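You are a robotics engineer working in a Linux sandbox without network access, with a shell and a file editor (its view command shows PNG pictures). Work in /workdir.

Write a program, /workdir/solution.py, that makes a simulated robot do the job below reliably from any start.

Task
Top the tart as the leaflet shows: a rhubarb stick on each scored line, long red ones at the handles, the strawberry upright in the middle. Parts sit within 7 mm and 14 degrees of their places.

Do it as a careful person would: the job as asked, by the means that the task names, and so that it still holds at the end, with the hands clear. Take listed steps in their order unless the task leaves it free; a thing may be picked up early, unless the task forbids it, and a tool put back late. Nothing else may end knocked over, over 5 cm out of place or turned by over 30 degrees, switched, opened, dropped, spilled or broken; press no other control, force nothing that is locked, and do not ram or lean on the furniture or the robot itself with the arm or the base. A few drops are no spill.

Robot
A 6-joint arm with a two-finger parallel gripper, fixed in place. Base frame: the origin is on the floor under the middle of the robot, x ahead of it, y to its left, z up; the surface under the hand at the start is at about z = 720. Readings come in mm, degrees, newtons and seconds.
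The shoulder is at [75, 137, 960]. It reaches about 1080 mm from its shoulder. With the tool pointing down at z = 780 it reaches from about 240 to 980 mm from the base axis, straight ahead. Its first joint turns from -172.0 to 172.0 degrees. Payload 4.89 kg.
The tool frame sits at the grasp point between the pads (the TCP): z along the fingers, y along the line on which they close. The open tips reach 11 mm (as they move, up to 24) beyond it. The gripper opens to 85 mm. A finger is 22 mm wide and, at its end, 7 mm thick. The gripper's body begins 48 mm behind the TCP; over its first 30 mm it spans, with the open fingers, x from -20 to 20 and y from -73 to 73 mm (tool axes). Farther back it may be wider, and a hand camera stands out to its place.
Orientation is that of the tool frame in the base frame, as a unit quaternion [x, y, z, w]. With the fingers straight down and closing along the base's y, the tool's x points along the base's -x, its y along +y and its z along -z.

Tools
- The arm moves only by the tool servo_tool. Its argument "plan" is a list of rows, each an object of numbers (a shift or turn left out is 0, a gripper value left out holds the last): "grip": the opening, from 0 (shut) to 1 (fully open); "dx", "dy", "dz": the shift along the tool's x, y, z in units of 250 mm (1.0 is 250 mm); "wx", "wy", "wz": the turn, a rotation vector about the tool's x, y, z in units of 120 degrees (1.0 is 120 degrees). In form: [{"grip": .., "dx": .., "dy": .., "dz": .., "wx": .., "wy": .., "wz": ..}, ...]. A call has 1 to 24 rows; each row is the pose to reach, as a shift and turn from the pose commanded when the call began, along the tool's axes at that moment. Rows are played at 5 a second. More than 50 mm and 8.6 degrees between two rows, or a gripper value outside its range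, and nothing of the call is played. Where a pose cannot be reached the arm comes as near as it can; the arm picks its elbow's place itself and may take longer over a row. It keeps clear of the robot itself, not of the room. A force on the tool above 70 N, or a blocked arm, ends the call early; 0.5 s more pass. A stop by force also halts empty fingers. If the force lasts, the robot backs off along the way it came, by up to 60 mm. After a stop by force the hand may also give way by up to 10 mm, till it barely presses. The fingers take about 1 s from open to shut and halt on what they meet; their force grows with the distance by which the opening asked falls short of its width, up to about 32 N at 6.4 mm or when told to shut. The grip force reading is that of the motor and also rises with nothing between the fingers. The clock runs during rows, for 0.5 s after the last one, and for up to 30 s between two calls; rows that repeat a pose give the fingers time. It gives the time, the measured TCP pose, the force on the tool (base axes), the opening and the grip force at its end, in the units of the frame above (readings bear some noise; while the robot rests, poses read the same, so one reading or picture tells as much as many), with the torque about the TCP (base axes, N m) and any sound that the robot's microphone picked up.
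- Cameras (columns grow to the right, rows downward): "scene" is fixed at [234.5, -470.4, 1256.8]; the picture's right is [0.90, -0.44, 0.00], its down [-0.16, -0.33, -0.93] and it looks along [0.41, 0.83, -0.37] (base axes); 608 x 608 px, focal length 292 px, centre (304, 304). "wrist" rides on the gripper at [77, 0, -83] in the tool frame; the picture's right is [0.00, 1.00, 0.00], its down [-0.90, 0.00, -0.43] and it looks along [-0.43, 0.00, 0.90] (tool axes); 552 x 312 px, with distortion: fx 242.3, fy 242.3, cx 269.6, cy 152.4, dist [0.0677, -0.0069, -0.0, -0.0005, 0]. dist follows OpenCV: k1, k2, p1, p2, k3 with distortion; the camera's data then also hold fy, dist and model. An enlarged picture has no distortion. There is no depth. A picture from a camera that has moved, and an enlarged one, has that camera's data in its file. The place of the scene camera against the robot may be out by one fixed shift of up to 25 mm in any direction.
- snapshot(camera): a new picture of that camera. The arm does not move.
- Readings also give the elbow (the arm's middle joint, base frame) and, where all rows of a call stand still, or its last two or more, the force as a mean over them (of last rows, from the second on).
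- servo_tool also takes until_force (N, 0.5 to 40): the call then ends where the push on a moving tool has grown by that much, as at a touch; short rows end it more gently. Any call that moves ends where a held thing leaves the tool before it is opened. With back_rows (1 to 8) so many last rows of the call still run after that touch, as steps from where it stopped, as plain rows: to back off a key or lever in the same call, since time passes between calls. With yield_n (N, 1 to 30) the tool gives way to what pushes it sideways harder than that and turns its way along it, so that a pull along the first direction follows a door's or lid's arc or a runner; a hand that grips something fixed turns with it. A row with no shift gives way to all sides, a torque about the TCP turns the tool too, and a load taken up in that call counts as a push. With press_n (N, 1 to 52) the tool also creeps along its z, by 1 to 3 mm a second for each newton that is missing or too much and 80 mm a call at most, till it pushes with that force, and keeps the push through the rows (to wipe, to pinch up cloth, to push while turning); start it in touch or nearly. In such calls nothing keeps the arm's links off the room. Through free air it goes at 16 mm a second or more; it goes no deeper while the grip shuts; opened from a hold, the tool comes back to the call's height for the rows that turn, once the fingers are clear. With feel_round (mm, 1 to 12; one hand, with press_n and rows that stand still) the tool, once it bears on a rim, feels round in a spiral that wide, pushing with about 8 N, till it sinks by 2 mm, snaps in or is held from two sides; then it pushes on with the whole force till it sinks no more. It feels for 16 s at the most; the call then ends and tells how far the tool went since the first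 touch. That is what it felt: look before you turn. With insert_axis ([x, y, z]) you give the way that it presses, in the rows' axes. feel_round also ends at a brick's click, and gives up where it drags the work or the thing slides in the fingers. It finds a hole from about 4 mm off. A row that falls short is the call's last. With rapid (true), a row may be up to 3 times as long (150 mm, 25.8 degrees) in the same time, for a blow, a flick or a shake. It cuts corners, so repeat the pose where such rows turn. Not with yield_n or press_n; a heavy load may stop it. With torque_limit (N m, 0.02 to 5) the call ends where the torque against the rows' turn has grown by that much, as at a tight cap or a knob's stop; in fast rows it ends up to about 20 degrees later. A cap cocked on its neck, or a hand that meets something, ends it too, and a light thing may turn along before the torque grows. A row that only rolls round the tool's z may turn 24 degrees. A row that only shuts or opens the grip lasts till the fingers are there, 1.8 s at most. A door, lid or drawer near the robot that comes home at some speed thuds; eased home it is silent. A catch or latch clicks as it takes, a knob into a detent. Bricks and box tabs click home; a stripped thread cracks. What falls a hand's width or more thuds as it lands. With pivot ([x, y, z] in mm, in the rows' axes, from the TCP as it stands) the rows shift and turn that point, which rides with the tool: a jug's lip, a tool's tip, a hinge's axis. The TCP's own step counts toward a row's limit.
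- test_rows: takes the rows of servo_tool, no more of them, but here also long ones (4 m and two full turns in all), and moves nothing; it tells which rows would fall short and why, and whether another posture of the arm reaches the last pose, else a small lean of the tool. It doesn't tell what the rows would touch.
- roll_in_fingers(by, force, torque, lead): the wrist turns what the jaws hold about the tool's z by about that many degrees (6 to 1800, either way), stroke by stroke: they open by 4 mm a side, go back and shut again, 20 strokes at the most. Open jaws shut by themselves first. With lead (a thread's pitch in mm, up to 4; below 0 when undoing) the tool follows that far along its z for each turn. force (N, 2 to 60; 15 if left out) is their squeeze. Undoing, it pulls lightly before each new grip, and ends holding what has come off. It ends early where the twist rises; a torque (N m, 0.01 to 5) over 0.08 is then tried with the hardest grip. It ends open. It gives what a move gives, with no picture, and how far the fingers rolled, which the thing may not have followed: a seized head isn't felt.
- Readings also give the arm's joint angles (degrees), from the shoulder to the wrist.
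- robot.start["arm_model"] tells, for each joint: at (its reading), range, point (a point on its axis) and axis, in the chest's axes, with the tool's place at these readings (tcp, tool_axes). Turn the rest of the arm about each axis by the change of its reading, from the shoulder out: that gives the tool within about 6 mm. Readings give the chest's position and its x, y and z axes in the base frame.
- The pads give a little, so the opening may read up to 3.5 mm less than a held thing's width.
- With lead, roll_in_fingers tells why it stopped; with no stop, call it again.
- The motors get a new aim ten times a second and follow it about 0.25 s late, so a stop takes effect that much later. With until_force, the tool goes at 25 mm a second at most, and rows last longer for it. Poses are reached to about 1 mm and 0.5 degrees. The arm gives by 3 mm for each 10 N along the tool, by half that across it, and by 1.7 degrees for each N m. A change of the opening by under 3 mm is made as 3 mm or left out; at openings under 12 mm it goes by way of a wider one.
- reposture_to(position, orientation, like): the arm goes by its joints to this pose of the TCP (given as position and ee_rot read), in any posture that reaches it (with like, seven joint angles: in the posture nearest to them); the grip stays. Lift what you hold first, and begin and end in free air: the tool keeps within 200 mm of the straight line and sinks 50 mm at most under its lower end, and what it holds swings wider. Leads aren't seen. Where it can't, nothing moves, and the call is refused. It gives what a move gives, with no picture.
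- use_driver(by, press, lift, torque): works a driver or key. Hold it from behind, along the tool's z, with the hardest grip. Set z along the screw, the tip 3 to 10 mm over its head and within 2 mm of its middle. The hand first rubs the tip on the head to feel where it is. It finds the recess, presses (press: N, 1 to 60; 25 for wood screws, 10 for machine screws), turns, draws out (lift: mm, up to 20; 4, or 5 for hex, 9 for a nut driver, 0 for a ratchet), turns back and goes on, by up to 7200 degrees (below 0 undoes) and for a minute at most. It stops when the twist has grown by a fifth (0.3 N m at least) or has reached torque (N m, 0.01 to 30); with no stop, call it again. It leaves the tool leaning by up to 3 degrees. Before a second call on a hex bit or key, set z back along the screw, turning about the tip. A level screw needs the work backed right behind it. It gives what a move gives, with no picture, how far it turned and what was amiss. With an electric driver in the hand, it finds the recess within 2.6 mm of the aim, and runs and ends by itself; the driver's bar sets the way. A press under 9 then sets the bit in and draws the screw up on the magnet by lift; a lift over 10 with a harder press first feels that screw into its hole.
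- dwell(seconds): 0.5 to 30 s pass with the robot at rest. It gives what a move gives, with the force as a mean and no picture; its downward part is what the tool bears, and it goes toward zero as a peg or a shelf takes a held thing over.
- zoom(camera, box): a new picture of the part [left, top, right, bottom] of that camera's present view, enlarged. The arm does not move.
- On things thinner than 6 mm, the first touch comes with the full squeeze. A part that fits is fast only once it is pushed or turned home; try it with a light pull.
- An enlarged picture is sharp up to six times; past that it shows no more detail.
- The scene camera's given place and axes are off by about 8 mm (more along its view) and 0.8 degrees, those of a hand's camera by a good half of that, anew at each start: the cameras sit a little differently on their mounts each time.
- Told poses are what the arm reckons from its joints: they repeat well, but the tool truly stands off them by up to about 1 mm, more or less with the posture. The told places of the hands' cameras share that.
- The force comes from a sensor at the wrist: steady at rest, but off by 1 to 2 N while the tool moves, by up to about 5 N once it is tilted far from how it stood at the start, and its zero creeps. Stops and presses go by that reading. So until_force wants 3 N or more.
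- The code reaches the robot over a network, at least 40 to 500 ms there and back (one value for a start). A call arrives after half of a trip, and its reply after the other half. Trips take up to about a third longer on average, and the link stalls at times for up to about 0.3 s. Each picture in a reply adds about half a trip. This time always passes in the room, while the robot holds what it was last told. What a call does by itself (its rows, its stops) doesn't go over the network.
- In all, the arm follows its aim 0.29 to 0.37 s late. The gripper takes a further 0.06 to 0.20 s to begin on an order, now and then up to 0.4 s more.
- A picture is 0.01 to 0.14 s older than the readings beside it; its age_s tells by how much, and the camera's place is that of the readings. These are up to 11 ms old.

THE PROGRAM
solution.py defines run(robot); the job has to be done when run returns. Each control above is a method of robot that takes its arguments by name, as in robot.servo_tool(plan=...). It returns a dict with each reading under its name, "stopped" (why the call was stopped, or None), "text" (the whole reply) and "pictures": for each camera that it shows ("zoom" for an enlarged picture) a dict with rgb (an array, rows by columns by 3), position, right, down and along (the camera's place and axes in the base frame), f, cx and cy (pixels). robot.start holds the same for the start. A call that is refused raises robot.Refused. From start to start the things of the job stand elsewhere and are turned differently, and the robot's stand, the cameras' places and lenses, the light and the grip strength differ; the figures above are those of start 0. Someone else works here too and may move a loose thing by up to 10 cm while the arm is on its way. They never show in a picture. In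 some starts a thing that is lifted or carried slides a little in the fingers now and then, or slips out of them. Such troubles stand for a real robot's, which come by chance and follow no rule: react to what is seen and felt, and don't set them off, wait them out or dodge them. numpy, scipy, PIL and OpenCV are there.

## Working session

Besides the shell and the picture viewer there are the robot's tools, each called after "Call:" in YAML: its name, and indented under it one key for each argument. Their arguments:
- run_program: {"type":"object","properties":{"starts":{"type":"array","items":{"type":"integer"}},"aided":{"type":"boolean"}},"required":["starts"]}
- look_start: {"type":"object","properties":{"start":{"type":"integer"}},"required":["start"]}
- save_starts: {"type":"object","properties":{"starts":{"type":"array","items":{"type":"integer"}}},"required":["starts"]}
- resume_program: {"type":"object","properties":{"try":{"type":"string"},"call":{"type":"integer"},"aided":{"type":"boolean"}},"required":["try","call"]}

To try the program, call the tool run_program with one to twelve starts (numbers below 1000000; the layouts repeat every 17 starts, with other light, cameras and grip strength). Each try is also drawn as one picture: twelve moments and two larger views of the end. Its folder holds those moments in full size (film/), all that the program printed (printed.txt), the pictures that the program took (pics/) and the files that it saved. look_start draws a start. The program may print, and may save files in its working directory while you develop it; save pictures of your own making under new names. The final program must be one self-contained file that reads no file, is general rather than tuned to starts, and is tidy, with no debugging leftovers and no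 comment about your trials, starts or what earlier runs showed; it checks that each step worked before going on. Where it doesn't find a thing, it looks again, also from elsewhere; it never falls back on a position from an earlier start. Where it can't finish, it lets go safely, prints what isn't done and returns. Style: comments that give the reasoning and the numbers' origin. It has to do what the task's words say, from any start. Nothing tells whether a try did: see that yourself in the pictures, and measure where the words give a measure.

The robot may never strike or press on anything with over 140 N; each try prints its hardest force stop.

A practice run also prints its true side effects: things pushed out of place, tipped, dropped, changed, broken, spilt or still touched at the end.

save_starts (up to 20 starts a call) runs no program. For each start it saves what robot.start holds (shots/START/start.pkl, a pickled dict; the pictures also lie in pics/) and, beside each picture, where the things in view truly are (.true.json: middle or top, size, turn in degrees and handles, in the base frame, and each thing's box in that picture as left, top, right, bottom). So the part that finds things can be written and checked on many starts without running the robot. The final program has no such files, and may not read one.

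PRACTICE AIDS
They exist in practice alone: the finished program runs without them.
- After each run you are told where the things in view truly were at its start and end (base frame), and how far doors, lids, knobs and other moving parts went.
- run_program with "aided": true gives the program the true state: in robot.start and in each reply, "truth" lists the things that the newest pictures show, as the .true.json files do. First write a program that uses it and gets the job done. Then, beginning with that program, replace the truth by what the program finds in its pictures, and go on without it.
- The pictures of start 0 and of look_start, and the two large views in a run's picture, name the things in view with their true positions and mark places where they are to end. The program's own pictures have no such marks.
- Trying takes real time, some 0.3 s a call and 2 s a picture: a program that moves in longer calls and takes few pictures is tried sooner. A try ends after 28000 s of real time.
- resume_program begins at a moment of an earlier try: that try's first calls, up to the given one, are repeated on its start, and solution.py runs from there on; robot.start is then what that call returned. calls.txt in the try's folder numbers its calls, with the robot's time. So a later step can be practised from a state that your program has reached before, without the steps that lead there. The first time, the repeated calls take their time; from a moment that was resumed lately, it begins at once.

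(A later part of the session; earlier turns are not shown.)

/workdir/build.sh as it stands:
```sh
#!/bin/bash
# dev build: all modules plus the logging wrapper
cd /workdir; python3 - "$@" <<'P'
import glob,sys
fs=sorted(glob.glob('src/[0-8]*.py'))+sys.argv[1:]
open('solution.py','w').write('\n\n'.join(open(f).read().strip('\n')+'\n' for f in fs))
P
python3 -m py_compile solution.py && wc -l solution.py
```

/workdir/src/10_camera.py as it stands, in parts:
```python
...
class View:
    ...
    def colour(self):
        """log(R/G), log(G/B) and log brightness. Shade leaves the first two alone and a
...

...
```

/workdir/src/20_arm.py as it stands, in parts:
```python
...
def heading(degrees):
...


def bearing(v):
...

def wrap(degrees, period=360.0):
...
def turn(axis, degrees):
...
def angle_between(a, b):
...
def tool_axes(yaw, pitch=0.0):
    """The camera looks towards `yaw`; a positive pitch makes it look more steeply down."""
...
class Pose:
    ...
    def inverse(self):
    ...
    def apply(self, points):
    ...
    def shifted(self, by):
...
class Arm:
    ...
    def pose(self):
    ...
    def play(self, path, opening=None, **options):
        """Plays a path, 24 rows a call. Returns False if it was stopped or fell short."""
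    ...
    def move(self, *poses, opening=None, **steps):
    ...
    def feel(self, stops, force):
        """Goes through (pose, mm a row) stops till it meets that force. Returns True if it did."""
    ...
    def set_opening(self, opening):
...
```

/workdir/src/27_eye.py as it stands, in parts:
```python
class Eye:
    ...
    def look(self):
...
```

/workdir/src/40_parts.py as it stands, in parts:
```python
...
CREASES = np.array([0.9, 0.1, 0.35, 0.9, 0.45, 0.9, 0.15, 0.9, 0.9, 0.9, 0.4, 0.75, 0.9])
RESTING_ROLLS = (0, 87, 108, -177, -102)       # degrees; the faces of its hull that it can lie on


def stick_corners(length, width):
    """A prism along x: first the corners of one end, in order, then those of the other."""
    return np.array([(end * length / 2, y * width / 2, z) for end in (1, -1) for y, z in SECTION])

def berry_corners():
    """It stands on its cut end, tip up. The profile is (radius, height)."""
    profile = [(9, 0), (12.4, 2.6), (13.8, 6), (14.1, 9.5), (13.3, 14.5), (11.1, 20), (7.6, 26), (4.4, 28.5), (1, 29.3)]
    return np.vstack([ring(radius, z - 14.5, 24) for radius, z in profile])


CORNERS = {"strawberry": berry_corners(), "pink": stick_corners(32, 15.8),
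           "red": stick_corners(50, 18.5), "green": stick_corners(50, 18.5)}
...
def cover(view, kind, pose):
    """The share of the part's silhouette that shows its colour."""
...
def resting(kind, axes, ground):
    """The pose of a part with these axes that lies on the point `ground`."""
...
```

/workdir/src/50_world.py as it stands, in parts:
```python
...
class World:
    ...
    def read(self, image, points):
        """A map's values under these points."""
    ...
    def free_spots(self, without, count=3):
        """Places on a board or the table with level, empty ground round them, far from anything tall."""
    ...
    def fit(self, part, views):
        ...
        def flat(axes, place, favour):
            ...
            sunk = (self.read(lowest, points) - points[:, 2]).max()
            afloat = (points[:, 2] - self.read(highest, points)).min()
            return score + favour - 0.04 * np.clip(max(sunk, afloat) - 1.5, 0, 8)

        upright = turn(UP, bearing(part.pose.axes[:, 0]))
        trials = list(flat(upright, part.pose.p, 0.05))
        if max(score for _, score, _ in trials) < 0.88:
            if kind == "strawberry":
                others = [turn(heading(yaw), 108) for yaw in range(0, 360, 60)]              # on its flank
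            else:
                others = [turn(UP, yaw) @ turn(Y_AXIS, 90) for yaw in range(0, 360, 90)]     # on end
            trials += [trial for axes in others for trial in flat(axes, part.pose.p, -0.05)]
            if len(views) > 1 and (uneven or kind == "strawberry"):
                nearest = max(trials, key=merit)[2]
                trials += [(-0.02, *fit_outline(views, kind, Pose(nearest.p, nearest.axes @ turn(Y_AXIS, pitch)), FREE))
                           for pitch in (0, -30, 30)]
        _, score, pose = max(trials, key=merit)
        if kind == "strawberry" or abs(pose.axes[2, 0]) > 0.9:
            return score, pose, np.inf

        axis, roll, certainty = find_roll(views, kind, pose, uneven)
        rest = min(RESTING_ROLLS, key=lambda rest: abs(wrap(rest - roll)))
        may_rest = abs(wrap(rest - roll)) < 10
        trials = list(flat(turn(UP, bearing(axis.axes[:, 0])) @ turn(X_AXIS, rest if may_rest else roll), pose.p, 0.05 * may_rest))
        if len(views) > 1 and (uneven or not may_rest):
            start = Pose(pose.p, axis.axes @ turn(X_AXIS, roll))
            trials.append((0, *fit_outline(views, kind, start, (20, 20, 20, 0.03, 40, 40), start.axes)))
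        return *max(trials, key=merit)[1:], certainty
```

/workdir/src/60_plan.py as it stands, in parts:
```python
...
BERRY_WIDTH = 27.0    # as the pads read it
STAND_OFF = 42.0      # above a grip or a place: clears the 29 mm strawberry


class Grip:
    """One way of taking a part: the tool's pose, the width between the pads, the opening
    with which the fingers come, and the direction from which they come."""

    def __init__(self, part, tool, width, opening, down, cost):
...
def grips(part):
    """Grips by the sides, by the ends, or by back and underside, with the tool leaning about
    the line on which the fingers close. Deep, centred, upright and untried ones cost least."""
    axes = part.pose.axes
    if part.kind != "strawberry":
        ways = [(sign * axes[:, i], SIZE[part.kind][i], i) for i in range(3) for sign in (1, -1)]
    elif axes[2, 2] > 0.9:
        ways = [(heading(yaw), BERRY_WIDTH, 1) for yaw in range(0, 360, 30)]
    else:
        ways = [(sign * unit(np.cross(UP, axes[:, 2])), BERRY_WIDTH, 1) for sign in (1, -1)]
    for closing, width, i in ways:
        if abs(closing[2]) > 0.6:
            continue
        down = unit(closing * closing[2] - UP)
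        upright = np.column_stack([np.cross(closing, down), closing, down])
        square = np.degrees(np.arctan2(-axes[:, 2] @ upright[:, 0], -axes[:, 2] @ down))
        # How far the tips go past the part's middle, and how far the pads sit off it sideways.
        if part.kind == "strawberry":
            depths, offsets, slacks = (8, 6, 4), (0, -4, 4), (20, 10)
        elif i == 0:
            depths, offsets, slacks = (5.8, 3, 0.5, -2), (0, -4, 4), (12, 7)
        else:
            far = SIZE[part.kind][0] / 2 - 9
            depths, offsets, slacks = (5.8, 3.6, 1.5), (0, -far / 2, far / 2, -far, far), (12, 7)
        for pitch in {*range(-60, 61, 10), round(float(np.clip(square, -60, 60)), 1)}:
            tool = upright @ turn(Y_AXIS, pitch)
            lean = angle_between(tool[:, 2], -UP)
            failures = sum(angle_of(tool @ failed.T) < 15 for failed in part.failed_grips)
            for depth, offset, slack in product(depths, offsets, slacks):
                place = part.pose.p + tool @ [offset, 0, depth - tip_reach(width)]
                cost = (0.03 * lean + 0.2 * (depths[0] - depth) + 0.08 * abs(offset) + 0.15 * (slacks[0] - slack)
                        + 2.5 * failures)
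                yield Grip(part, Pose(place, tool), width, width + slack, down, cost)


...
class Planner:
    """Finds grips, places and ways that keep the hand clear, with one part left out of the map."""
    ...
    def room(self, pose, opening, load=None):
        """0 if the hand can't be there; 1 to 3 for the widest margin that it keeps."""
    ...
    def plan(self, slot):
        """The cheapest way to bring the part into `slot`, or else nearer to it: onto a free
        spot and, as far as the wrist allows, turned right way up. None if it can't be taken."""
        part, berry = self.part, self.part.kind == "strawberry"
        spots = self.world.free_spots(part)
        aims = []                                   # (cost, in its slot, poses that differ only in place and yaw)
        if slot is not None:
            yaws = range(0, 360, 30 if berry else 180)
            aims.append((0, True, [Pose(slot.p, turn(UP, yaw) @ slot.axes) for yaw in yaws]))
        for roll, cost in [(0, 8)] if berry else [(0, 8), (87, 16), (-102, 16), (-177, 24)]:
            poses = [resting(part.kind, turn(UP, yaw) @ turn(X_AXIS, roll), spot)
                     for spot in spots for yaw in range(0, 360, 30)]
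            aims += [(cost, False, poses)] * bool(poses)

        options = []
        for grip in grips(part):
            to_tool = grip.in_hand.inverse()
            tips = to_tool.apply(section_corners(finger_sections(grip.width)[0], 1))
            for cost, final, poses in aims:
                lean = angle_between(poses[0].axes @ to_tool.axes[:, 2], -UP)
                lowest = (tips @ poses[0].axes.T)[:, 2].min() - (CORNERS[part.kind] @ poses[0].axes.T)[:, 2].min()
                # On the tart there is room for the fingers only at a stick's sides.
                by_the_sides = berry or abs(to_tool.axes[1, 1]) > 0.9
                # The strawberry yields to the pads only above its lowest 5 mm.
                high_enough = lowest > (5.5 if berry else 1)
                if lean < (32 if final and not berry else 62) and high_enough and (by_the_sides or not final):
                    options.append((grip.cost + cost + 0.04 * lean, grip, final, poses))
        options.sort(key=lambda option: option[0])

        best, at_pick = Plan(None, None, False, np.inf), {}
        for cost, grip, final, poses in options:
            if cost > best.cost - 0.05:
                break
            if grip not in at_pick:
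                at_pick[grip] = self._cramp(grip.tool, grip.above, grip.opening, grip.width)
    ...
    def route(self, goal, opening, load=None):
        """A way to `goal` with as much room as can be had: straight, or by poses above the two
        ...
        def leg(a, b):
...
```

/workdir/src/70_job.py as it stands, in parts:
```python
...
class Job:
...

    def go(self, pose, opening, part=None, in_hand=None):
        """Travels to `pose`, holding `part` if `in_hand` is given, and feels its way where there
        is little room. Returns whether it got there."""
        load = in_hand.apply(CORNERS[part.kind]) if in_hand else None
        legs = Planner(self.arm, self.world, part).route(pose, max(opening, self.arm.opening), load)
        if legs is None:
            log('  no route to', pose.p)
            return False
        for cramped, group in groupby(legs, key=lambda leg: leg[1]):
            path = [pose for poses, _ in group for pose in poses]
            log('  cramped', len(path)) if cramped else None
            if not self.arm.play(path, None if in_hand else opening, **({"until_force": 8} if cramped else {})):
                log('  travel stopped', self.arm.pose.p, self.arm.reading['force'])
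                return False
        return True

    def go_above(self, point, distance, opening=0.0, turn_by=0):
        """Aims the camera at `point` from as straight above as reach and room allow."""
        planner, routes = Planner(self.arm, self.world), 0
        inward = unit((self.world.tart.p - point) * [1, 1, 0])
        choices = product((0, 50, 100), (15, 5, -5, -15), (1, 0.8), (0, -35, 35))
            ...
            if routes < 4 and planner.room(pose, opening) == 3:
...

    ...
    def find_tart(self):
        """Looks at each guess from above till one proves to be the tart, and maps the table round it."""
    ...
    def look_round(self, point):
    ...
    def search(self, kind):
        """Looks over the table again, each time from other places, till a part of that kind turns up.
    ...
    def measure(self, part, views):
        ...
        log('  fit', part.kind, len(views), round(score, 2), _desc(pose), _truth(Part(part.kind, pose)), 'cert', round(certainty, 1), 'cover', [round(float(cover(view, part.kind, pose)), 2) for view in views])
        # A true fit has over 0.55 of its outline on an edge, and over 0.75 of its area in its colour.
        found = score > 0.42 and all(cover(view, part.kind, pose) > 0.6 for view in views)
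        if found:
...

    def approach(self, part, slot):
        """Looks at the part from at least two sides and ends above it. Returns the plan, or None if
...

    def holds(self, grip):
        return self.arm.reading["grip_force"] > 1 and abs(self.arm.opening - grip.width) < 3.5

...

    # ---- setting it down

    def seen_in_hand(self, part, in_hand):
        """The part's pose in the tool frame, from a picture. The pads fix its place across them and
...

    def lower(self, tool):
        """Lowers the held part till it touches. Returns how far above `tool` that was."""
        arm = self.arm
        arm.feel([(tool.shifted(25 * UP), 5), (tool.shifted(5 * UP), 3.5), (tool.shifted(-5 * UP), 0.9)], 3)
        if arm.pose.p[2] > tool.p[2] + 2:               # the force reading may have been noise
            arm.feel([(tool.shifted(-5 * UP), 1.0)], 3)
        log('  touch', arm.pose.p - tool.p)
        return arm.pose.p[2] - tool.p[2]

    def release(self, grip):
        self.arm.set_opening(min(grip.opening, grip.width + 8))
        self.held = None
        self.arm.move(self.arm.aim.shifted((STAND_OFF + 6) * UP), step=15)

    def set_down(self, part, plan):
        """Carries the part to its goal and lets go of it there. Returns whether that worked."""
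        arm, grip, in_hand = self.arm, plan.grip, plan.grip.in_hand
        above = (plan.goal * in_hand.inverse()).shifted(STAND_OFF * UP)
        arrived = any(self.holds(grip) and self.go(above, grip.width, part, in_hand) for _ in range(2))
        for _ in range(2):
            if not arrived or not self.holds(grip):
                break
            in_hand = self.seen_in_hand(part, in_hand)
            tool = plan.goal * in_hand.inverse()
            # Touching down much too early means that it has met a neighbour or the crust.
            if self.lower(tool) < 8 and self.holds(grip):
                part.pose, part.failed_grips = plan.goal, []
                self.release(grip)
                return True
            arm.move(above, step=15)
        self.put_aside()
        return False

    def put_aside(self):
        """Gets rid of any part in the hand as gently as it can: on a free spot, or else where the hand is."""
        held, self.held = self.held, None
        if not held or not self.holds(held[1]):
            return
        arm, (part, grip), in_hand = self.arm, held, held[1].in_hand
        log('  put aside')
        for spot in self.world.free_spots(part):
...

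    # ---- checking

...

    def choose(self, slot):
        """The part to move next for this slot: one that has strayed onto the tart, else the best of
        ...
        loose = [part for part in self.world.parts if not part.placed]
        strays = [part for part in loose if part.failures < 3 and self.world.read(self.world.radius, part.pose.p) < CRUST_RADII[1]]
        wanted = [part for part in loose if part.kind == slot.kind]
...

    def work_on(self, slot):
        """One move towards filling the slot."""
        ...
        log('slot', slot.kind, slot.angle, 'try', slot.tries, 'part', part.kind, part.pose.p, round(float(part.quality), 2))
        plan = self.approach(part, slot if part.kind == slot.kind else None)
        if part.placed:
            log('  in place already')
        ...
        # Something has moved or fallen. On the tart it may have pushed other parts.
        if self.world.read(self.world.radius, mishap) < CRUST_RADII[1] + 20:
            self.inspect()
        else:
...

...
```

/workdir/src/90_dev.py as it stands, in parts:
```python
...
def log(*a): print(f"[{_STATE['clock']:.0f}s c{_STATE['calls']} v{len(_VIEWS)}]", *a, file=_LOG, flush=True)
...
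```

```bash
cd /workdir && grep -n -B5 -A36 "782s c331 v104.*no route" runs/020_start13/log.txt | cut -c1-185 | grep -v "check " | awk '!s[$0]++' | head -50;  grep -n -B5 -A10 "370s c180" runs/020_start11/log.txt | cut -c1-185; grep -h "plan stage" runs/020_start13/log.txt | cut -c1-150
```

```text
181-[768s c326 v102] slot green 210 try 1 part green [732.  487.8 729. ] 0.77
182-[773s c328 v103]   fit green 1 0.71 [730.3 484.2 738.9] y-22 p0 r-15 | TRUE d[-0.3  2.8 -5.9] dyaw 5 tilt 17 cert 10.2 cover [0.96]
183-[779s c329 v103]   cramped 12
184-[782s c331 v104]   fit green 2 0.73 [730.1 485.8 734.8] y-18 p-8 r-15 | TRUE d[-0.1  1.2 -1.8] dyaw 1 tilt 17 cert 18.1 cover [0.97, 0.99]
185:[782s c331 v104]   no route to [725.6 503.1 792.8]
186-[782s c331 v104]   no way there
187:[782s c331 v104]   no route to [725.6 503.1 792.8]
188-[782s c331 v104]   no way there
189:[782s c331 v104]   no route to [725.6 503.1 792.8]
190-[782s c331 v104]   no way there
191:[782s c331 v104]   no route to [725.6 503.1 792.8]
192-[782s c331 v104]   no way there
193:[782s c331 v104]   no route to [725.6 503.1 792.8]
194-[782s c331 v104]   no way there
195:[782s c331 v104]   no route to [725.6 503.1 792.8]
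196-[782s c331 v104]   no way there
197-[782s c331 v104]   cramped 12
198-[795s c334 v105] slot green 210 try 2 part green [730.6 486.7 729. ] 0.74
199-[802s c336 v106]   fit green 1 0.55 [723.9 487.3 738.9] y-20 p-0 r-15 | TRUE d[ 6.1 -0.3 -5.9] dyaw 3 tilt 17 cert 8.8 cover [0.79]
200-[807s c337 v106]   cramped 12
201-[810s c339 v107]   fit green 2 0.71 [729.9 486.1 735.2] y-18 p-9 r-15 | TRUE d[ 0.1  0.9 -2.2] dyaw 1 tilt 17 cert 26.4 cover [0.87, 0.97]
202-[810s c339 v107]   cramped 12
203-[830s c343 v107]   cramped 29
204-[838s c346 v108]   fit green 3 0.68 [729.5 486.4 734.5] y-18 p-8 r-15 | TRUE d[ 0.5  0.6 -1.5] dyaw 1 tilt 17 cert 41.7 cover [0.87, 0.95, 0.91]
205-[838s c346 v108]   plan stage 28.7 w 19 31 lean 52 in hand [-8.   0.  18.4] goal [264.  570.5 729. ] y0 p0 r0
206-[846s c348 v108]   gripped 18.5 21.3 width 18.6 [-1.6, 0.1, -0.6]
207-[852s c351 v109]   in hand 0.65 [ 0.9 -0.   0.3] [-0.  -0.3 -0. ] | TRUE d[-0.2 -0.1  1.7] dyaw -2 tilt 1
208-[858s c352 v109]   touch [-0.6 -0.9  0.3]
209-[861s c354 v109] slot green 210 try 3 part green [121.7 775.  737. ] 0.87
210-[865s c356 v110]   fit green 1 0.66 [121.6 770.7 739.3] y-115 p0 r18 | TRUE d[-1.6  5.3 -5.3] dyaw 5 tilt 19 cert 5.9 cover [0.85]
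211-[870s c358 v111]   fit green 2 0.82 [121.9 776.3 735.1] y-111 p8 r18 | TRUE d[-1.9 -0.3 -1.1] dyaw 1 tilt 19 cert 7.5 cover [0.93, 0.99]
212-[870s c358 v111]   cramped 5
213-[874s c360 v112]   fit green 3 0.83 [122.  776.2 735.3] y-110 p8 r18 | TRUE d[-2.  -0.2 -1.3] dyaw 0 tilt 19 cert 9.4 cover [0.92, 0.99, 0.99]
214-[874s c360 v112]   plan stage 12.9 w 50 62 lean 21 in hand [ 0.  -0.  22.9] goal [424.  392.5 729. ] y-120 p0 r0
215-[882s c362 v112]   gripped 48.8 15.6 width 50.0 [1.0, -0.1, 0.1]
216-[891s c366 v113]   in hand 0.6 [-2.7 -0.   0.2] [ 0. -0. -0.] | TRUE d[0.1 0.2 1.9] dyaw 1 tilt 1
217-[897s c368 v113]   touch [1.2 1.3 2.7]
218-[901s c370 v113] slot green 210 try 4 part green [424.  392.5 729. ] 0.77
219-[906s c372 v114]   fit green 1 0.82 [428.1 393.2 729. ] y-120 p-0 r0 | TRUE d[-1.1  0.8 -1. ] dyaw 1 tilt 0 cert 11.8 cover [0.95]
220-[909s c374 v115]   fit green 2 0.67 [427.2 393.5 729. ] y-119 p-0 r0 | TRUE d[-0.2  0.5 -1. ] dyaw 0 tilt 0 cert 23.5 cover [0.93, 0.92]
221-[909s c374 v115]   plan final 0.6 w 19 31 lean 0 in hand [ 0.  -0.  20.6] goal [539.8 565.3 751. ] y165 p0 r0
222-[916s c376 v115]   gripped 18.0 21.3 width 18.6 [-0.1, -0.1, -0.3]
223-[922s c379 v116]   in hand 0.67 [0.1 0.1 0.1] [ 0.   0.1 -0. ] | TRUE d[0.8 0.  1. ] dyaw -0 tilt 0
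224-[928s c380 v116]   touch [-0.6 -0.4  0.2]
226-[931s c383 v117] slot green 270 try 1 part green [145.9 841.7 729. ] 0.87
227-[942s c386 v118]   fit green 1 0.91 [148.7 839.1 729.9] y-135 p-0 r-162 | TRUE d[-1.7 -0.1 -2.9] dyaw -0 tilt 164 cert 2.1 cover [0.96]
228-[956s c388 v118]   cramped 12
229-[959s c390 v119]   fit green 2 0.71 [150.2 838.7 731.7] y-136 p-4 r-165 | TRUE d[-3.2  0.3 -4.7] dyaw 1 tilt 164 cert 4.9 cover [0.93, 0.95]
230-[968s c393 v120]   fit green 3 0.64 [149.3 838.6 729.7] y-135 p-0 r-165 | TRUE d[-2.3  0.4 -2.7] dyaw -0 tilt 164 cert 7.7 cover [0.93, 0.97, 0.92]
231-[975s c394 v120]   cramped 12
90-[354s c174 v57]   check red 120 0.72 off [0.5 0.4] | TRUE d[-0.5  0.8  0.1] dyaw -1 tilt 0 cert 11.2
91-[354s c174 v57] slot red 180 try 1 part red [642.9 175.1 735.9] 0.89
92-[362s c177 v58]   fit red 1 0.79 [642.5 174.3 735.9] y38 p-0 r-0 | TRUE d[0.5 0.7 0.1] dyaw 0 tilt 0 cert 13.2 cover [0.94]
93-[366s c179 v59]   fit red 2 0.85 [642.6 174.2 735.9] y38 p-0 r-0 | TRUE d[0.4 0.8 0.1] dyaw -0 tilt 0 cert 21.5 cover [0.93, 0.92]
94-[366s c179 v59]   plan stage 10.2 w 50 62 lean 10 in hand [ 4.   0.  15.1] goal [459.6 286.4 727.9] y30 p0 r0
95:[370s c180 v59]   blocked on the way down [ 0.4 -0.5  5.2] [-0.2, -0.7, 1.8]
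96-[372s c181 v59]   cramped 12
97-[380s c184 v60] slot red 180 try 2 part red [383.4 675.3 735.9] 0.88
98-[384s c186 v61]   fit red 1 0.87 [383.6 675.3 735.9] y57 p-0 r0 | TRUE d[-0.6  0.7  0.1] dyaw -0 tilt 0 cert 15.9 cover [0.94]
99-[387s c188 v62]   fit red 2 0.76 [383.5 675.2 735.9] y57 p-0 r0 | TRUE d[-0.5  0.8  0.1] dyaw -0 tilt 0 cert 33.9 cover [0.94, 0.87]
100-[387s c188 v62]   plan final 0.2 w 19 31 lean 0 in hand [ 0.   0.  18.4] goal [554.1 422.3 749.9] y135 p0 r0
101-[393s c190 v62]   gripped 18.5 9.1 width 18.6 [0.0, -0.3, 0.6]
102-[399s c193 v63]   in hand 0.32 [0.8 0.1 0. ] [ 0.  -0.1  0. ] | TRUE d[ 0.4 -0.3 -1.8] dyaw 0 tilt 1
103-[404s c194 v63]   touch [ 0.3  0.9 -1.2]
104-[407s c197 v64]   check red 180 0.84 off [0.8 0. ] | TRUE d[-0.7  0.2  0.1] dyaw -0 tilt 0 cert 12.8
105-[407s c197 v64] slot red 240 try 1 part red [268.2 753.6 735.9] 0.9
[119s c55 v24]   plan stage 20.9 w 32 39 lean 40 in hand [ 0.   0.  25.4] goal [414.  394.5 728.9] y60 p0 r-102
[148s c67 v27]   plan stage 12.7 w 32 44 lean 40 in hand [ 0.   0.  25.4] goal [226.  674.5 737. ] y-150 p0 r0
[273s c115 v40]   plan stage 13.4 w 16 28 lean 37 in hand [ 3.5  0.  22.8] goal [264.  570.5 729. ] y0 p0 r0
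[551s c234 v75]   plan stage 9.3 w 50 62 lean 10 in hand [ 0.   0.  17.9] goal [264.  570.5 729. ] y60 p0 r0
[616s c261 v83]   plan stage 10.8 w 50 62 lean 22 in hand [ 0.   0.  20.4] goal [264.  570.5 729. ] y0 p0 r0
[838s c346 v108]   plan stage 28.7 w 19 31 lean 52 in hand [-8.   0.  18.4] goal [264.  570.5 729. ] y0 p0 r0
[874s c360 v112]   plan stage 12.9 w 50 62 lean 21 in hand [ 0.  -0.  22.9] goal [424.  392.5 729. ] y-120 p0 r0
[978s c396 v121]   plan stage 20.5 w 50 62 lean 60 in hand [-4.  -0.  20.4] goal [424.  392.5 730. ] y-120 p0 r-102
[1024s c413 v126]   plan stage 13.6 w 50 62 lean 40 in hand [-4.   0.  22.9] goal [282.  498.5 729. ] y-90 p0 r0
```

```bash
cd /workdir && python3 - <<'P'
def sub(f,a,b):
    s=open(f).read(); assert s.count(a)==1,(f,a,s.count(a)); open(f,'w').write(s.replace(a,b))
p='src/60_plan.py'; j='src/70_job.py'; w='src/50_world.py'
sub('src/40_parts.py','''def berry_corners():''','''BERRY_FLANK = 115                              # degrees by which a toppled strawberry is tipped


def berry_corners():''')
sub('src/40_parts.py','''RESTING_ROLLS = (0, 87, 108, -177, -102)       # degrees; the faces of its hull that it can lie on


def stick''','''RESTING_ROLLS = (0, 87, 108, -177, -102)       # degrees; the faces of its hull that it can lie on
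BERRY_FLANK = 115                              # degrees; how far a toppled strawberry is tipped


def stick''')
sub('src/40_parts.py','''BERRY_FLANK = 115                              # degrees by which a toppled strawberry is tipped


''','')
sub(w,"others = [turn(heading(yaw), 108) for yaw in range(0, 360, 60)]              # on its flank","others = [turn(UP, yaw) @ turn(X_AXIS, BERRY_FLANK) for yaw in range(0, 360, 45)]")
sub(w,'''if len(views) > 1 and (uneven or kind == "strawberry"):''','''if len(views) > 1 and uneven:''')
sub(w,'''        may_rest = abs(wrap(rest - roll)) < 10
        trials = list(flat(turn(UP, bearing(axis.axes[:, 0])) @ turn(X_AXIS, rest if may_rest else roll), pose.p, 0.05 * may_rest))
        if len(views) > 1 and (uneven or not may_rest):
''','''        off = abs(wrap(rest - roll))                  # one picture may misjudge the roll by 15 degrees
        level = turn(UP, bearing(axis.axes[:, 0])) @ turn(X_AXIS, rest if off < 20 else roll)
        trials = list(flat(level, pose.p, 0.05 * (off < 10)))
        if len(views) > 1 and (uneven or off >= 10):
''')
# plan
sub(p,'''STAND_OFF = 42.0      # above a grip or a place: clears the 29 mm strawberry
''','''STAND_OFF = 42.0      # above a grip or a place: clears the 29 mm strawberry

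# (roll, cost) for setting a part down on a free spot. The hand can turn a part by about 100 degrees
# in one grip. Let go at a tilt, a stick falls flat from up to 50 degrees, the strawberry from 36.
STICK_STOPS = ((0, 8), (15, 9), (-15, 9), (30, 10), (-30, 10), (87, 16), (-102, 16), (-177, 24))
BERRY_STOPS = ((0, 8), (12, 9), (24, 10), (BERRY_FLANK, 16))
''')
sub(p,'''    axes = part.pose.axes
    if part.kind != "strawberry":''','''    axes, middle = part.pose.axes, part.pose.p
    if part.kind == "strawberry":
        middle = part.pose.apply([0, 0, -5])          # where it is widest
    if part.kind != "strawberry":''')
sub(p,'depths, offsets, slacks = (8, 6, 4), (0, -4, 4), (20, 10)','depths, offsets, slacks = (4.5, 3), (0, -4, 4), (20, 10)')
sub(p,'place = part.pose.p + tool @','place = middle + tool @')
sub(p,'''        for roll, cost in [(0, 8)] if berry else [(0, 8), (87, 16), (-102, 16), (-177, 24)]:
            poses = [resting(part.kind, turn(UP, yaw) @ turn(X_AXIS, roll), spot)
                     for spot in spots for yaw in range(0, 360, 30)]
            aims += [(cost, False, poses)] * bool(poses)
''','''        tilt = angle_between(part.pose.axes[:, 2], UP)
        for roll, cost in BERRY_STOPS if berry else STICK_STOPS:
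            # Nothing is gained by putting it back as it was.
            useful = [spot for spot in spots if abs(roll) < tilt - 30 or np.linalg.norm(spot - part.pose.p) > 45]
            poses = [resting(part.kind, turn(UP, yaw) @ turn(X_AXIS, roll), spot)
                     for spot in useful for yaw in range(0, 360, 30)]
            aims += [(cost, False, poses)] * bool(poses)
''')
sub(p,'''                # The strawberry yields to the pads only above its lowest 5 mm.
                high_enough = lowest > (5.5 if berry else 1)
                if lean < (32 if final and not berry else 62) and high_enough and (by_the_sides or not final):
''','''                if lean < (32 if final and not berry else 62) and lowest > 1 and (by_the_sides or not final):
''')
# job
s=open(j).read()
a=s.index('    def go(self'); b=s.index('    def go_above(')
s=s[:a]+'''    def go(self, pose, opening=None):
        """Travels to `pose`, with the held part or else ending with that opening, and feels its
        way where there is little room. Returns whether it got there."""
        arm, part, load = self.arm, None, None
        if self.held:
            part, grip = self.held
            load = grip.in_hand.apply(CORNERS[part.kind])
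        planner = Planner(arm, self.world, part)
        narrow, wide = sorted([arm.opening, arm.opening if self.held else opening])
        # The fingers move on the way, unless one of its ends has too little room for that.
        tight = wide - narrow > 3 and min(planner.room(end, wide) for end in (arm.aim, pose)) < 2
        legs = planner.route(pose, narrow if tight else wide, load)
        if legs is None:
            log('  no route to', pose.p)
            return False
        if tight:
            arm.set_opening(narrow)
        for cramped, group in groupby(legs, key=lambda leg: leg[1]):
            path = [pose for poses, _ in group for pose in poses]
            log('  cramped', len(path)) if cramped else None
            if not arm.play(path, None if tight else opening, **({"until_force": 8} if cramped else {})):
                log('  travel stopped', arm.pose.p, arm.reading['force'])
                return False
        if tight:
            arm.set_opening(opening)
        return True

'''+s[b:]
a=s.index('    def holds('); b=s.index('    # ---- setting it down')
s=s[:a]+'''    def holds(self):
        """Whether the part that was gripped is still in the hand."""
        (part, grip), arm = self.held, self.arm
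        if abs(arm.opening - grip.width) > 3.5:
            return False
        # The motor reads up to 0.3 N on nothing, which is too near the light grip on the strawberry.
        return (arm.reading["grip_force"] > 0.7 or part.kind == "strawberry"
                and cover(self.eye.look(), part.kind, arm.pose * grip.in_hand) > 0.6)

    def pinch(self):
        """Closes lightly on the strawberry. Asked for a millimetre under its width, the jaws may
        press with 20 N and crush it, so they close in by fifths of a millimetre till they press
        with ten times its weight. They obey no change under 3 mm, so each step starts wider."""
        arm, asked = self.arm, BERRY_WIDTH + 1
        for _ in range(22):
            arm.set_opening(asked + 3.3)
            arm.set_opening(asked)
            log('  berry', round(asked, 1), arm.opening, arm.reading['grip_force'])
            if arm.reading["grip_force"] >= 0.8:
                return
            asked = max(asked - 0.2, arm.opening - 1)

    def take(self, part, grip):
        """Closes on the part and lifts it a little. Returns whether it is in the hand."""
        arm, back = self.arm, grip.above.p - grip.tool.p
        if abs(arm.opening - grip.opening) > 2:
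            arm.set_opening(grip.opening)
        free = np.array(arm.reading["force"])
        if arm.feel([(grip.tool.shifted(0.7 * back), 5), (grip.tool, 4)], 5) and np.linalg.norm(arm.reading["force"] - free) < 2:
            arm.feel([(grip.tool, 2)], 4)               # it only brushed something
        if np.linalg.norm(arm.pose.p - grip.tool.p) > 2.5:
            log('  blocked on the way down', arm.pose.p - grip.tool.p, arm.reading['force'])
            arm.move(arm.aim.shifted(back), step=15)
            return False
        if part.kind == "strawberry":
            self.pinch()
        else:
            arm.set_opening(grip.width - 5)
        log('  gripped', arm.opening, arm.reading['grip_force'], 'width', round(grip.width, 1), arm.reading['force'])
        self.held = (part, grip)
        if self.holds() and arm.move(arm.aim.shifted(0.35 * back), step=10) and self.holds():
            return True
        self.held = None
        arm.set_opening(grip.opening)
        arm.move(arm.aim.shifted(back), step=15)
        return False

'''+s[b:]
a=s.index('    def lower('); b=s.index('    # ---- checking')
s=s[:a]+'''    def lower(self, tool):
        """Lowers the held part till it touches. Returns how far above `tool` that was."""
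        arm = self.arm
        arm.feel([(tool.shifted(25 * UP), 5), (tool.shifted(5 * UP), 3.5), (tool.shifted(-3.5 * UP), 0.9)], 3)
        if arm.pose.p[2] > tool.p[2] + 2:               # the force reading may have been noise
            arm.feel([(tool.shifted(-3.5 * UP), 1.0)], 3)
        log('  touch', arm.pose.p - tool.p)
        return arm.pose.p[2] - tool.p[2]

    def release(self):
        (_, grip), self.held = self.held, None
        self.arm.set_opening(min(grip.opening, grip.width + 8))
        self.arm.move(self.arm.aim.shifted((STAND_OFF + 6) * UP), step=15)

    def set_down(self, part, plan):
        """Carries the held part to its goal and lets go of it there. Returns whether that worked."""
        in_hand = plan.grip.in_hand
        above = (plan.goal * in_hand.inverse()).shifted(STAND_OFF * UP)
        arrived = any(self.holds() and self.go(above) for _ in range(2))
        for _ in range(2):
            if not arrived or not self.holds():
                break
            in_hand = self.seen_in_hand(part, in_hand)
            # Touching down much too early means that it has met a neighbour or the crust.
            if self.lower(plan.goal * in_hand.inverse()) < 8:
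                part.pose, part.failed_grips = plan.goal, []
                self.release()
                return True
            self.arm.move(above, step=15)
        self.put_aside()
        return False

    def put_aside(self):
        """Gets rid of any part in the hand as gently as it can: on a free spot, or else where the hand is."""
        if not self.held or not self.holds():
            self.held = None
            return
        arm, (part, grip) = self.arm, self.held
        log('  put aside')
        for spot in self.world.free_spots(part):
            tool = resting(part.kind, arm.aim.axes @ grip.in_hand.axes, spot) * grip.in_hand.inverse()
            if self.go(tool.shifted(STAND_OFF * UP)):
                break
        below = (arm.aim * grip.in_hand).apply(CORNERS[part.kind])[:, 2].min() - self.world.level(arm.aim.p)
        arm.feel([(arm.aim.shifted(-(below + 3) * UP), 2.5)], 3)
        self.release()

'''+s[b:]
open(j,'w').write(s)
sub(j,'''        # A true fit has over 0.55 of its outline on an edge, and over 0.75 of its area in its colour.
        found = score > 0.42 and all(cover(view, part.kind, pose) > 0.6 for view in views)''','''        # A true fit has over half of its outline on an edge. Half of it may be hidden, but not all.
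        found = score > 0.42 and all(cover(view, part.kind, pose) > 0.35 for view in views)''')
sub(j,'''        plan = self.approach(part, slot if part.kind == slot.kind else None)
''','''        if part.kind != slot.kind:
            # One that has been nudged on the tart goes back; one that hems another in is only moved.
            empty = [other for other in self.slots if other.kind == part.kind and not other.part and self.on_tart(part.pose.p)]
            slot = min(empty, key=lambda other: np.linalg.norm(other.pose.p - part.pose.p), default=None)
        plan = self.approach(part, slot)
''')
sub(j,'''part.failures < 3 and self.world.read(self.world.radius, part.pose.p) < CRUST_RADII[1]]''','''part.failures < 3 and self.on_tart(part.pose.p)]''')
sub(j,'''        if self.world.read(self.world.radius, mishap) < CRUST_RADII[1] + 20:
''','''        if self.on_tart(mishap, 20):
''')
sub(j,'''    def choose(self, slot):''','''    def on_tart(self, point, margin=0):
        return self.world.read(self.world.radius, point) < CRUST_RADII[1] + margin

    def choose(self, slot):''')
P
grep -n "self.go(" src/70_job.py; cat > tmp/exp.py <<'P'
def _explore(self):
    # practice: topple the berry on purpose, then let the program right it
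    self.find_tart()
    slot = self.slots[0]
    for rep in range(3):
        part = self.choose(slot) if rep == 0 else slot.part
        slot.part, part.placed = None, False
        plan = None
        for _ in range(3):
            part = self.choose(slot)
            if part is None: self.search('strawberry'); continue
            plan = self.approach(part, None)
            if plan: break
            self.look_round(part.pose.p)
        assert self.take(part, plan.grip)
        spot = (self.world.tart.p + [30, 20, 0]) if rep == 1 else self.world.free_spots(part)[rep // 2]
        pl = Planner(self.arm, self.world, part)
        for yaw, pitch in product(range(30 * rep, 360, 40), (55, -42)):
            axes = tool_axes(yaw, pitch)
            tool = resting('strawberry', axes @ plan.grip.in_hand.axes, spot) * plan.grip.in_hand.inverse()
            if pl.room(tool.shifted(8 * UP), 40) >= 1 and self.go(tool.shifted(45 * UP)): break
        self.arm.move(tool.shifted(8 * UP), step=10); self.release(); self.world.parts.remove(part)
        log('toppled', yaw, pitch); self.look_round(spot)
        for _ in range(6):
            slot.tries += 1
            self.work_on(slot)
            if slot.part: break
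Job.run = _explore
P
./build.sh src/90_dev.py tmp/exp.py
```

```text
91:                if self.go(pose, opening):
156:                if pose and self.go(pose, FULL_OPENING):
211:                if self.go(pose, opening):
253:                if not self.go(plan.grip.above, plan.grip.opening):
341:        arrived = any(self.holds() and self.go(above) for _ in range(2))
364:            if self.go(tool.shifted(STAND_OFF * UP)):
1833 solution.py
```

Call:
run_program:
  starts: [2,11]
  aided: true

```text
start 2: the program ran to its end; ended at 339 s after 199 calls; force stops 0; side effects: none; picture: runs/023_start2/film.png
truly, at the start (base frame, mm): long red rhubarb stick middle [453.0, 659.0, 736.0], turned -65.0 degrees; long green rhubarb stick middle [168.0, 533.0, 733.0], turned -70.0 degrees; long red rhubarb stick middle [525.0, 221.0, 732.0], turned -164.0 degrees; long green rhubarb stick middle [382.0, 682.0, 736.0], turned 40.0 degrees; long red rhubarb stick middle [382.0, 751.0, 736.0], turned -129.0 degrees; long green rhubarb stick middle [728.0, 184.0, 736.0], turned 43.0 degrees; long red rhubarb stick middle [688.0, 224.0, 736.0], turned 40.0 degrees; long green rhubarb stick middle [263.0, 648.0, 736.0], turned 98.0 degrees; long red rhubarb stick middle [661.0, 117.0, 736.0], turned 53.0 degrees; long green rhubarb stick middle [621.0, 157.0, 736.0], turned 42.0 degrees; long red rhubarb stick middle [336.0, 602.0, 736.0], turned 149.0 degrees; long green rhubarb stick middle [736.0, 298.0, 736.0], turned -150.0 degrees; short pink rhubarb stick middle [287.0, 458.0, 736.0], turned -137.0 degrees; short pink rhubarb stick middle [278.0, 577.0, 736.0], turned -36.0 degrees; short pink rhubarb stick middle [255.0, 540.0, 736.0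], turned 44.0 degrees; strawberry middle [388.0, 346.0, 735.0], turned -176.0 degrees
truly, at the end (base frame, mm): long red rhubarb stick middle [453.0, 659.0, 736.0], turned -65.0 degrees; long green rhubarb stick middle [168.0, 533.0, 733.0], turned -70.0 degrees; long red rhubarb stick middle [525.0, 221.0, 732.0], turned -164.0 degrees; long green rhubarb stick middle [382.0, 682.0, 736.0], turned 40.0 degrees; long red rhubarb stick middle [382.0, 751.0, 736.0], turned -129.0 degrees; long green rhubarb stick middle [728.0, 184.0, 736.0], turned 43.0 degrees; long red rhubarb stick middle [688.0, 224.0, 736.0], turned 40.0 degrees; long green rhubarb stick middle [263.0, 648.0, 736.0], turned 98.0 degrees; long red rhubarb stick middle [661.0, 117.0, 736.0], turned 53.0 degrees; long green rhubarb stick middle [621.0, 157.0, 736.0], turned 42.0 degrees; long red rhubarb stick middle [336.0, 602.0, 736.0], turned 149.0 degrees; long green rhubarb stick middle [736.0, 298.0, 736.0], turned -150.0 degrees; short pink rhubarb stick middle [287.0, 458.0, 736.0], turned -137.0 degrees; strawberry middle [530.0, 445.0, 756.0], turned -168.0 degrees; tart dish middle [530.0, 445.0, 736.0], turned -45.0 degrees; pastry board middle [322.0, 615.0, 724.0], turned -42.0 degrees
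Not done: the pink stick 30 degrees from the handle; the pink stick 90 degrees from the handle; the pink stick 150 degrees from the handle; the pink stick 210 degrees from the handle; the pink stick 270 degrees from the handle; the pink stick 330 degrees from the handle; the red stick 0 degrees from the handle; the red stick 60 degrees from the handle; the red stick 120 degrees from the handle; the red stick 180 degrees from the handle; the red stick 240 degrees from the handle; the red stick 300 degrees from the handle; the green stick 30 degrees from the handle; the green stick 90 degrees from the handle; the green stick 150 degrees from the handle; the green stick 210 degrees from the handle; the green stick 270 degrees from the handle; the green stick 330 degrees from the handle
clock 338.9 calls 199 views 47 cpu 35

start 11: the program ran to its end; ended at 407 s after 262 calls; force stops 0; side effects: none; picture: runs/023_start11/film.png
truly, at the start (base frame, mm): long green rhubarb stick middle [140.0, 572.0, 736.0], turned 14.0 degrees; long red rhubarb stick middle [448.0, 302.0, 728.0], turned 115.0 degrees; long green rhubarb stick middle [342.0, 732.0, 736.0], turned -1.0 degrees; long red rhubarb stick middle [269.0, 754.0, 736.0], turned 25.0 degrees; long green rhubarb stick middle [693.0, 219.0, 736.0], turned 43.0 degrees; long red rhubarb stick middle [652.0, 260.0, 736.0], turned 40.0 degrees; long green rhubarb stick middle [155.0, 654.0, 733.0], turned -153.0 degrees; long red rhubarb stick middle [643.0, 175.0, 736.0], turned 38.0 degrees; long green rhubarb stick middle [585.0, 192.0, 736.0], turned 42.0 degrees; long green rhubarb stick middle [750.0, 388.0, 735.0], turned 100.0 degrees; short pink rhubarb stick middle [218.0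, 447.0, 728.0], turned 132.0 degrees; short pink rhubarb stick middle [596.0, 285.0, 736.0], turned 10.0 degrees; short pink rhubarb stick middle [663.0, 335.0, 736.0], turned 130.0 degrees; short pink rhubarb stick middle [783.0, 310.0, 736.0], turned 123.0 degrees; short pink rhubarb stick middle [187.0, 546.0, 736.0], turned 142.0 degrees; strawberry middle [326.0, 401.0, 735.0], turned -77.0 degrees
truly, at the end (base frame, mm): long red rhubarb stick middle [383.0, 676.0, 736.0], turned 57.0 degrees; long green rhubarb stick middle [140.0, 572.0, 736.0], turned 14.0 degrees; long red rhubarb stick middle [448.0, 302.0, 728.0], turned 115.0 degrees; long green rhubarb stick middle [342.0, 732.0, 736.0], turned -1.0 degrees; long red rhubarb stick middle [269.0, 754.0, 736.0], turned 25.0 degrees; long green rhubarb stick middle [693.0, 219.0, 736.0], turned 43.0 degrees; long red rhubarb stick middle [652.0, 260.0, 736.0], turned 40.0 degrees; long green rhubarb stick middle [155.0, 655.0, 733.0], turned -153.0 degrees; long red rhubarb stick middle [643.0, 175.0, 736.0], turned 38.0 degrees; long green rhubarb stick middle [585.0, 192.0, 736.0], turned 42.0 degrees; long red rhubarb stick middle [337.0, 628.0, 736.0], turned -117.0 degrees; long green rhubarb stick middle [750.0, 388.0, 735.0], turned 100.0 degrees; short pink rhubarb stick middle [218.0, 447.0, 728.0], turned 132.0 degrees; short pink rhubarb stick middle [596.0, 285.0, 736.0], turned 10.0 degrees; short pink rhubarb stick middle [663.0, 335.0, 736.0], turned 130.0 degrees; short pink rhubarb stick middle [783.0, 310.0, 736.0], turned 123.0 degrees
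Not done: the pink stick 30 degrees from the handle; the pink stick 90 degrees from the handle; the pink stick 150 degrees from the handle; the pink stick 210 degrees from the handle; the pink stick 270 degrees from the handle; the pink stick 330 degrees from the handle; the red stick 0 degrees from the handle; the red stick 60 degrees from the handle; the red stick 120 degrees from the handle; the red stick 180 degrees from the handle; the red stick 240 degrees from the handle; the red stick 300 degrees from the handle; the green stick 30 degrees from the handle; the green stick 90 degrees from the handle; the green stick 150 degrees from the handle; the green stick 210 degrees from the handle; the green stick 270 degrees from the handle; the green stick 330 degrees from the handle
clock 406.4 calls 262 views 55 cpu 39
```

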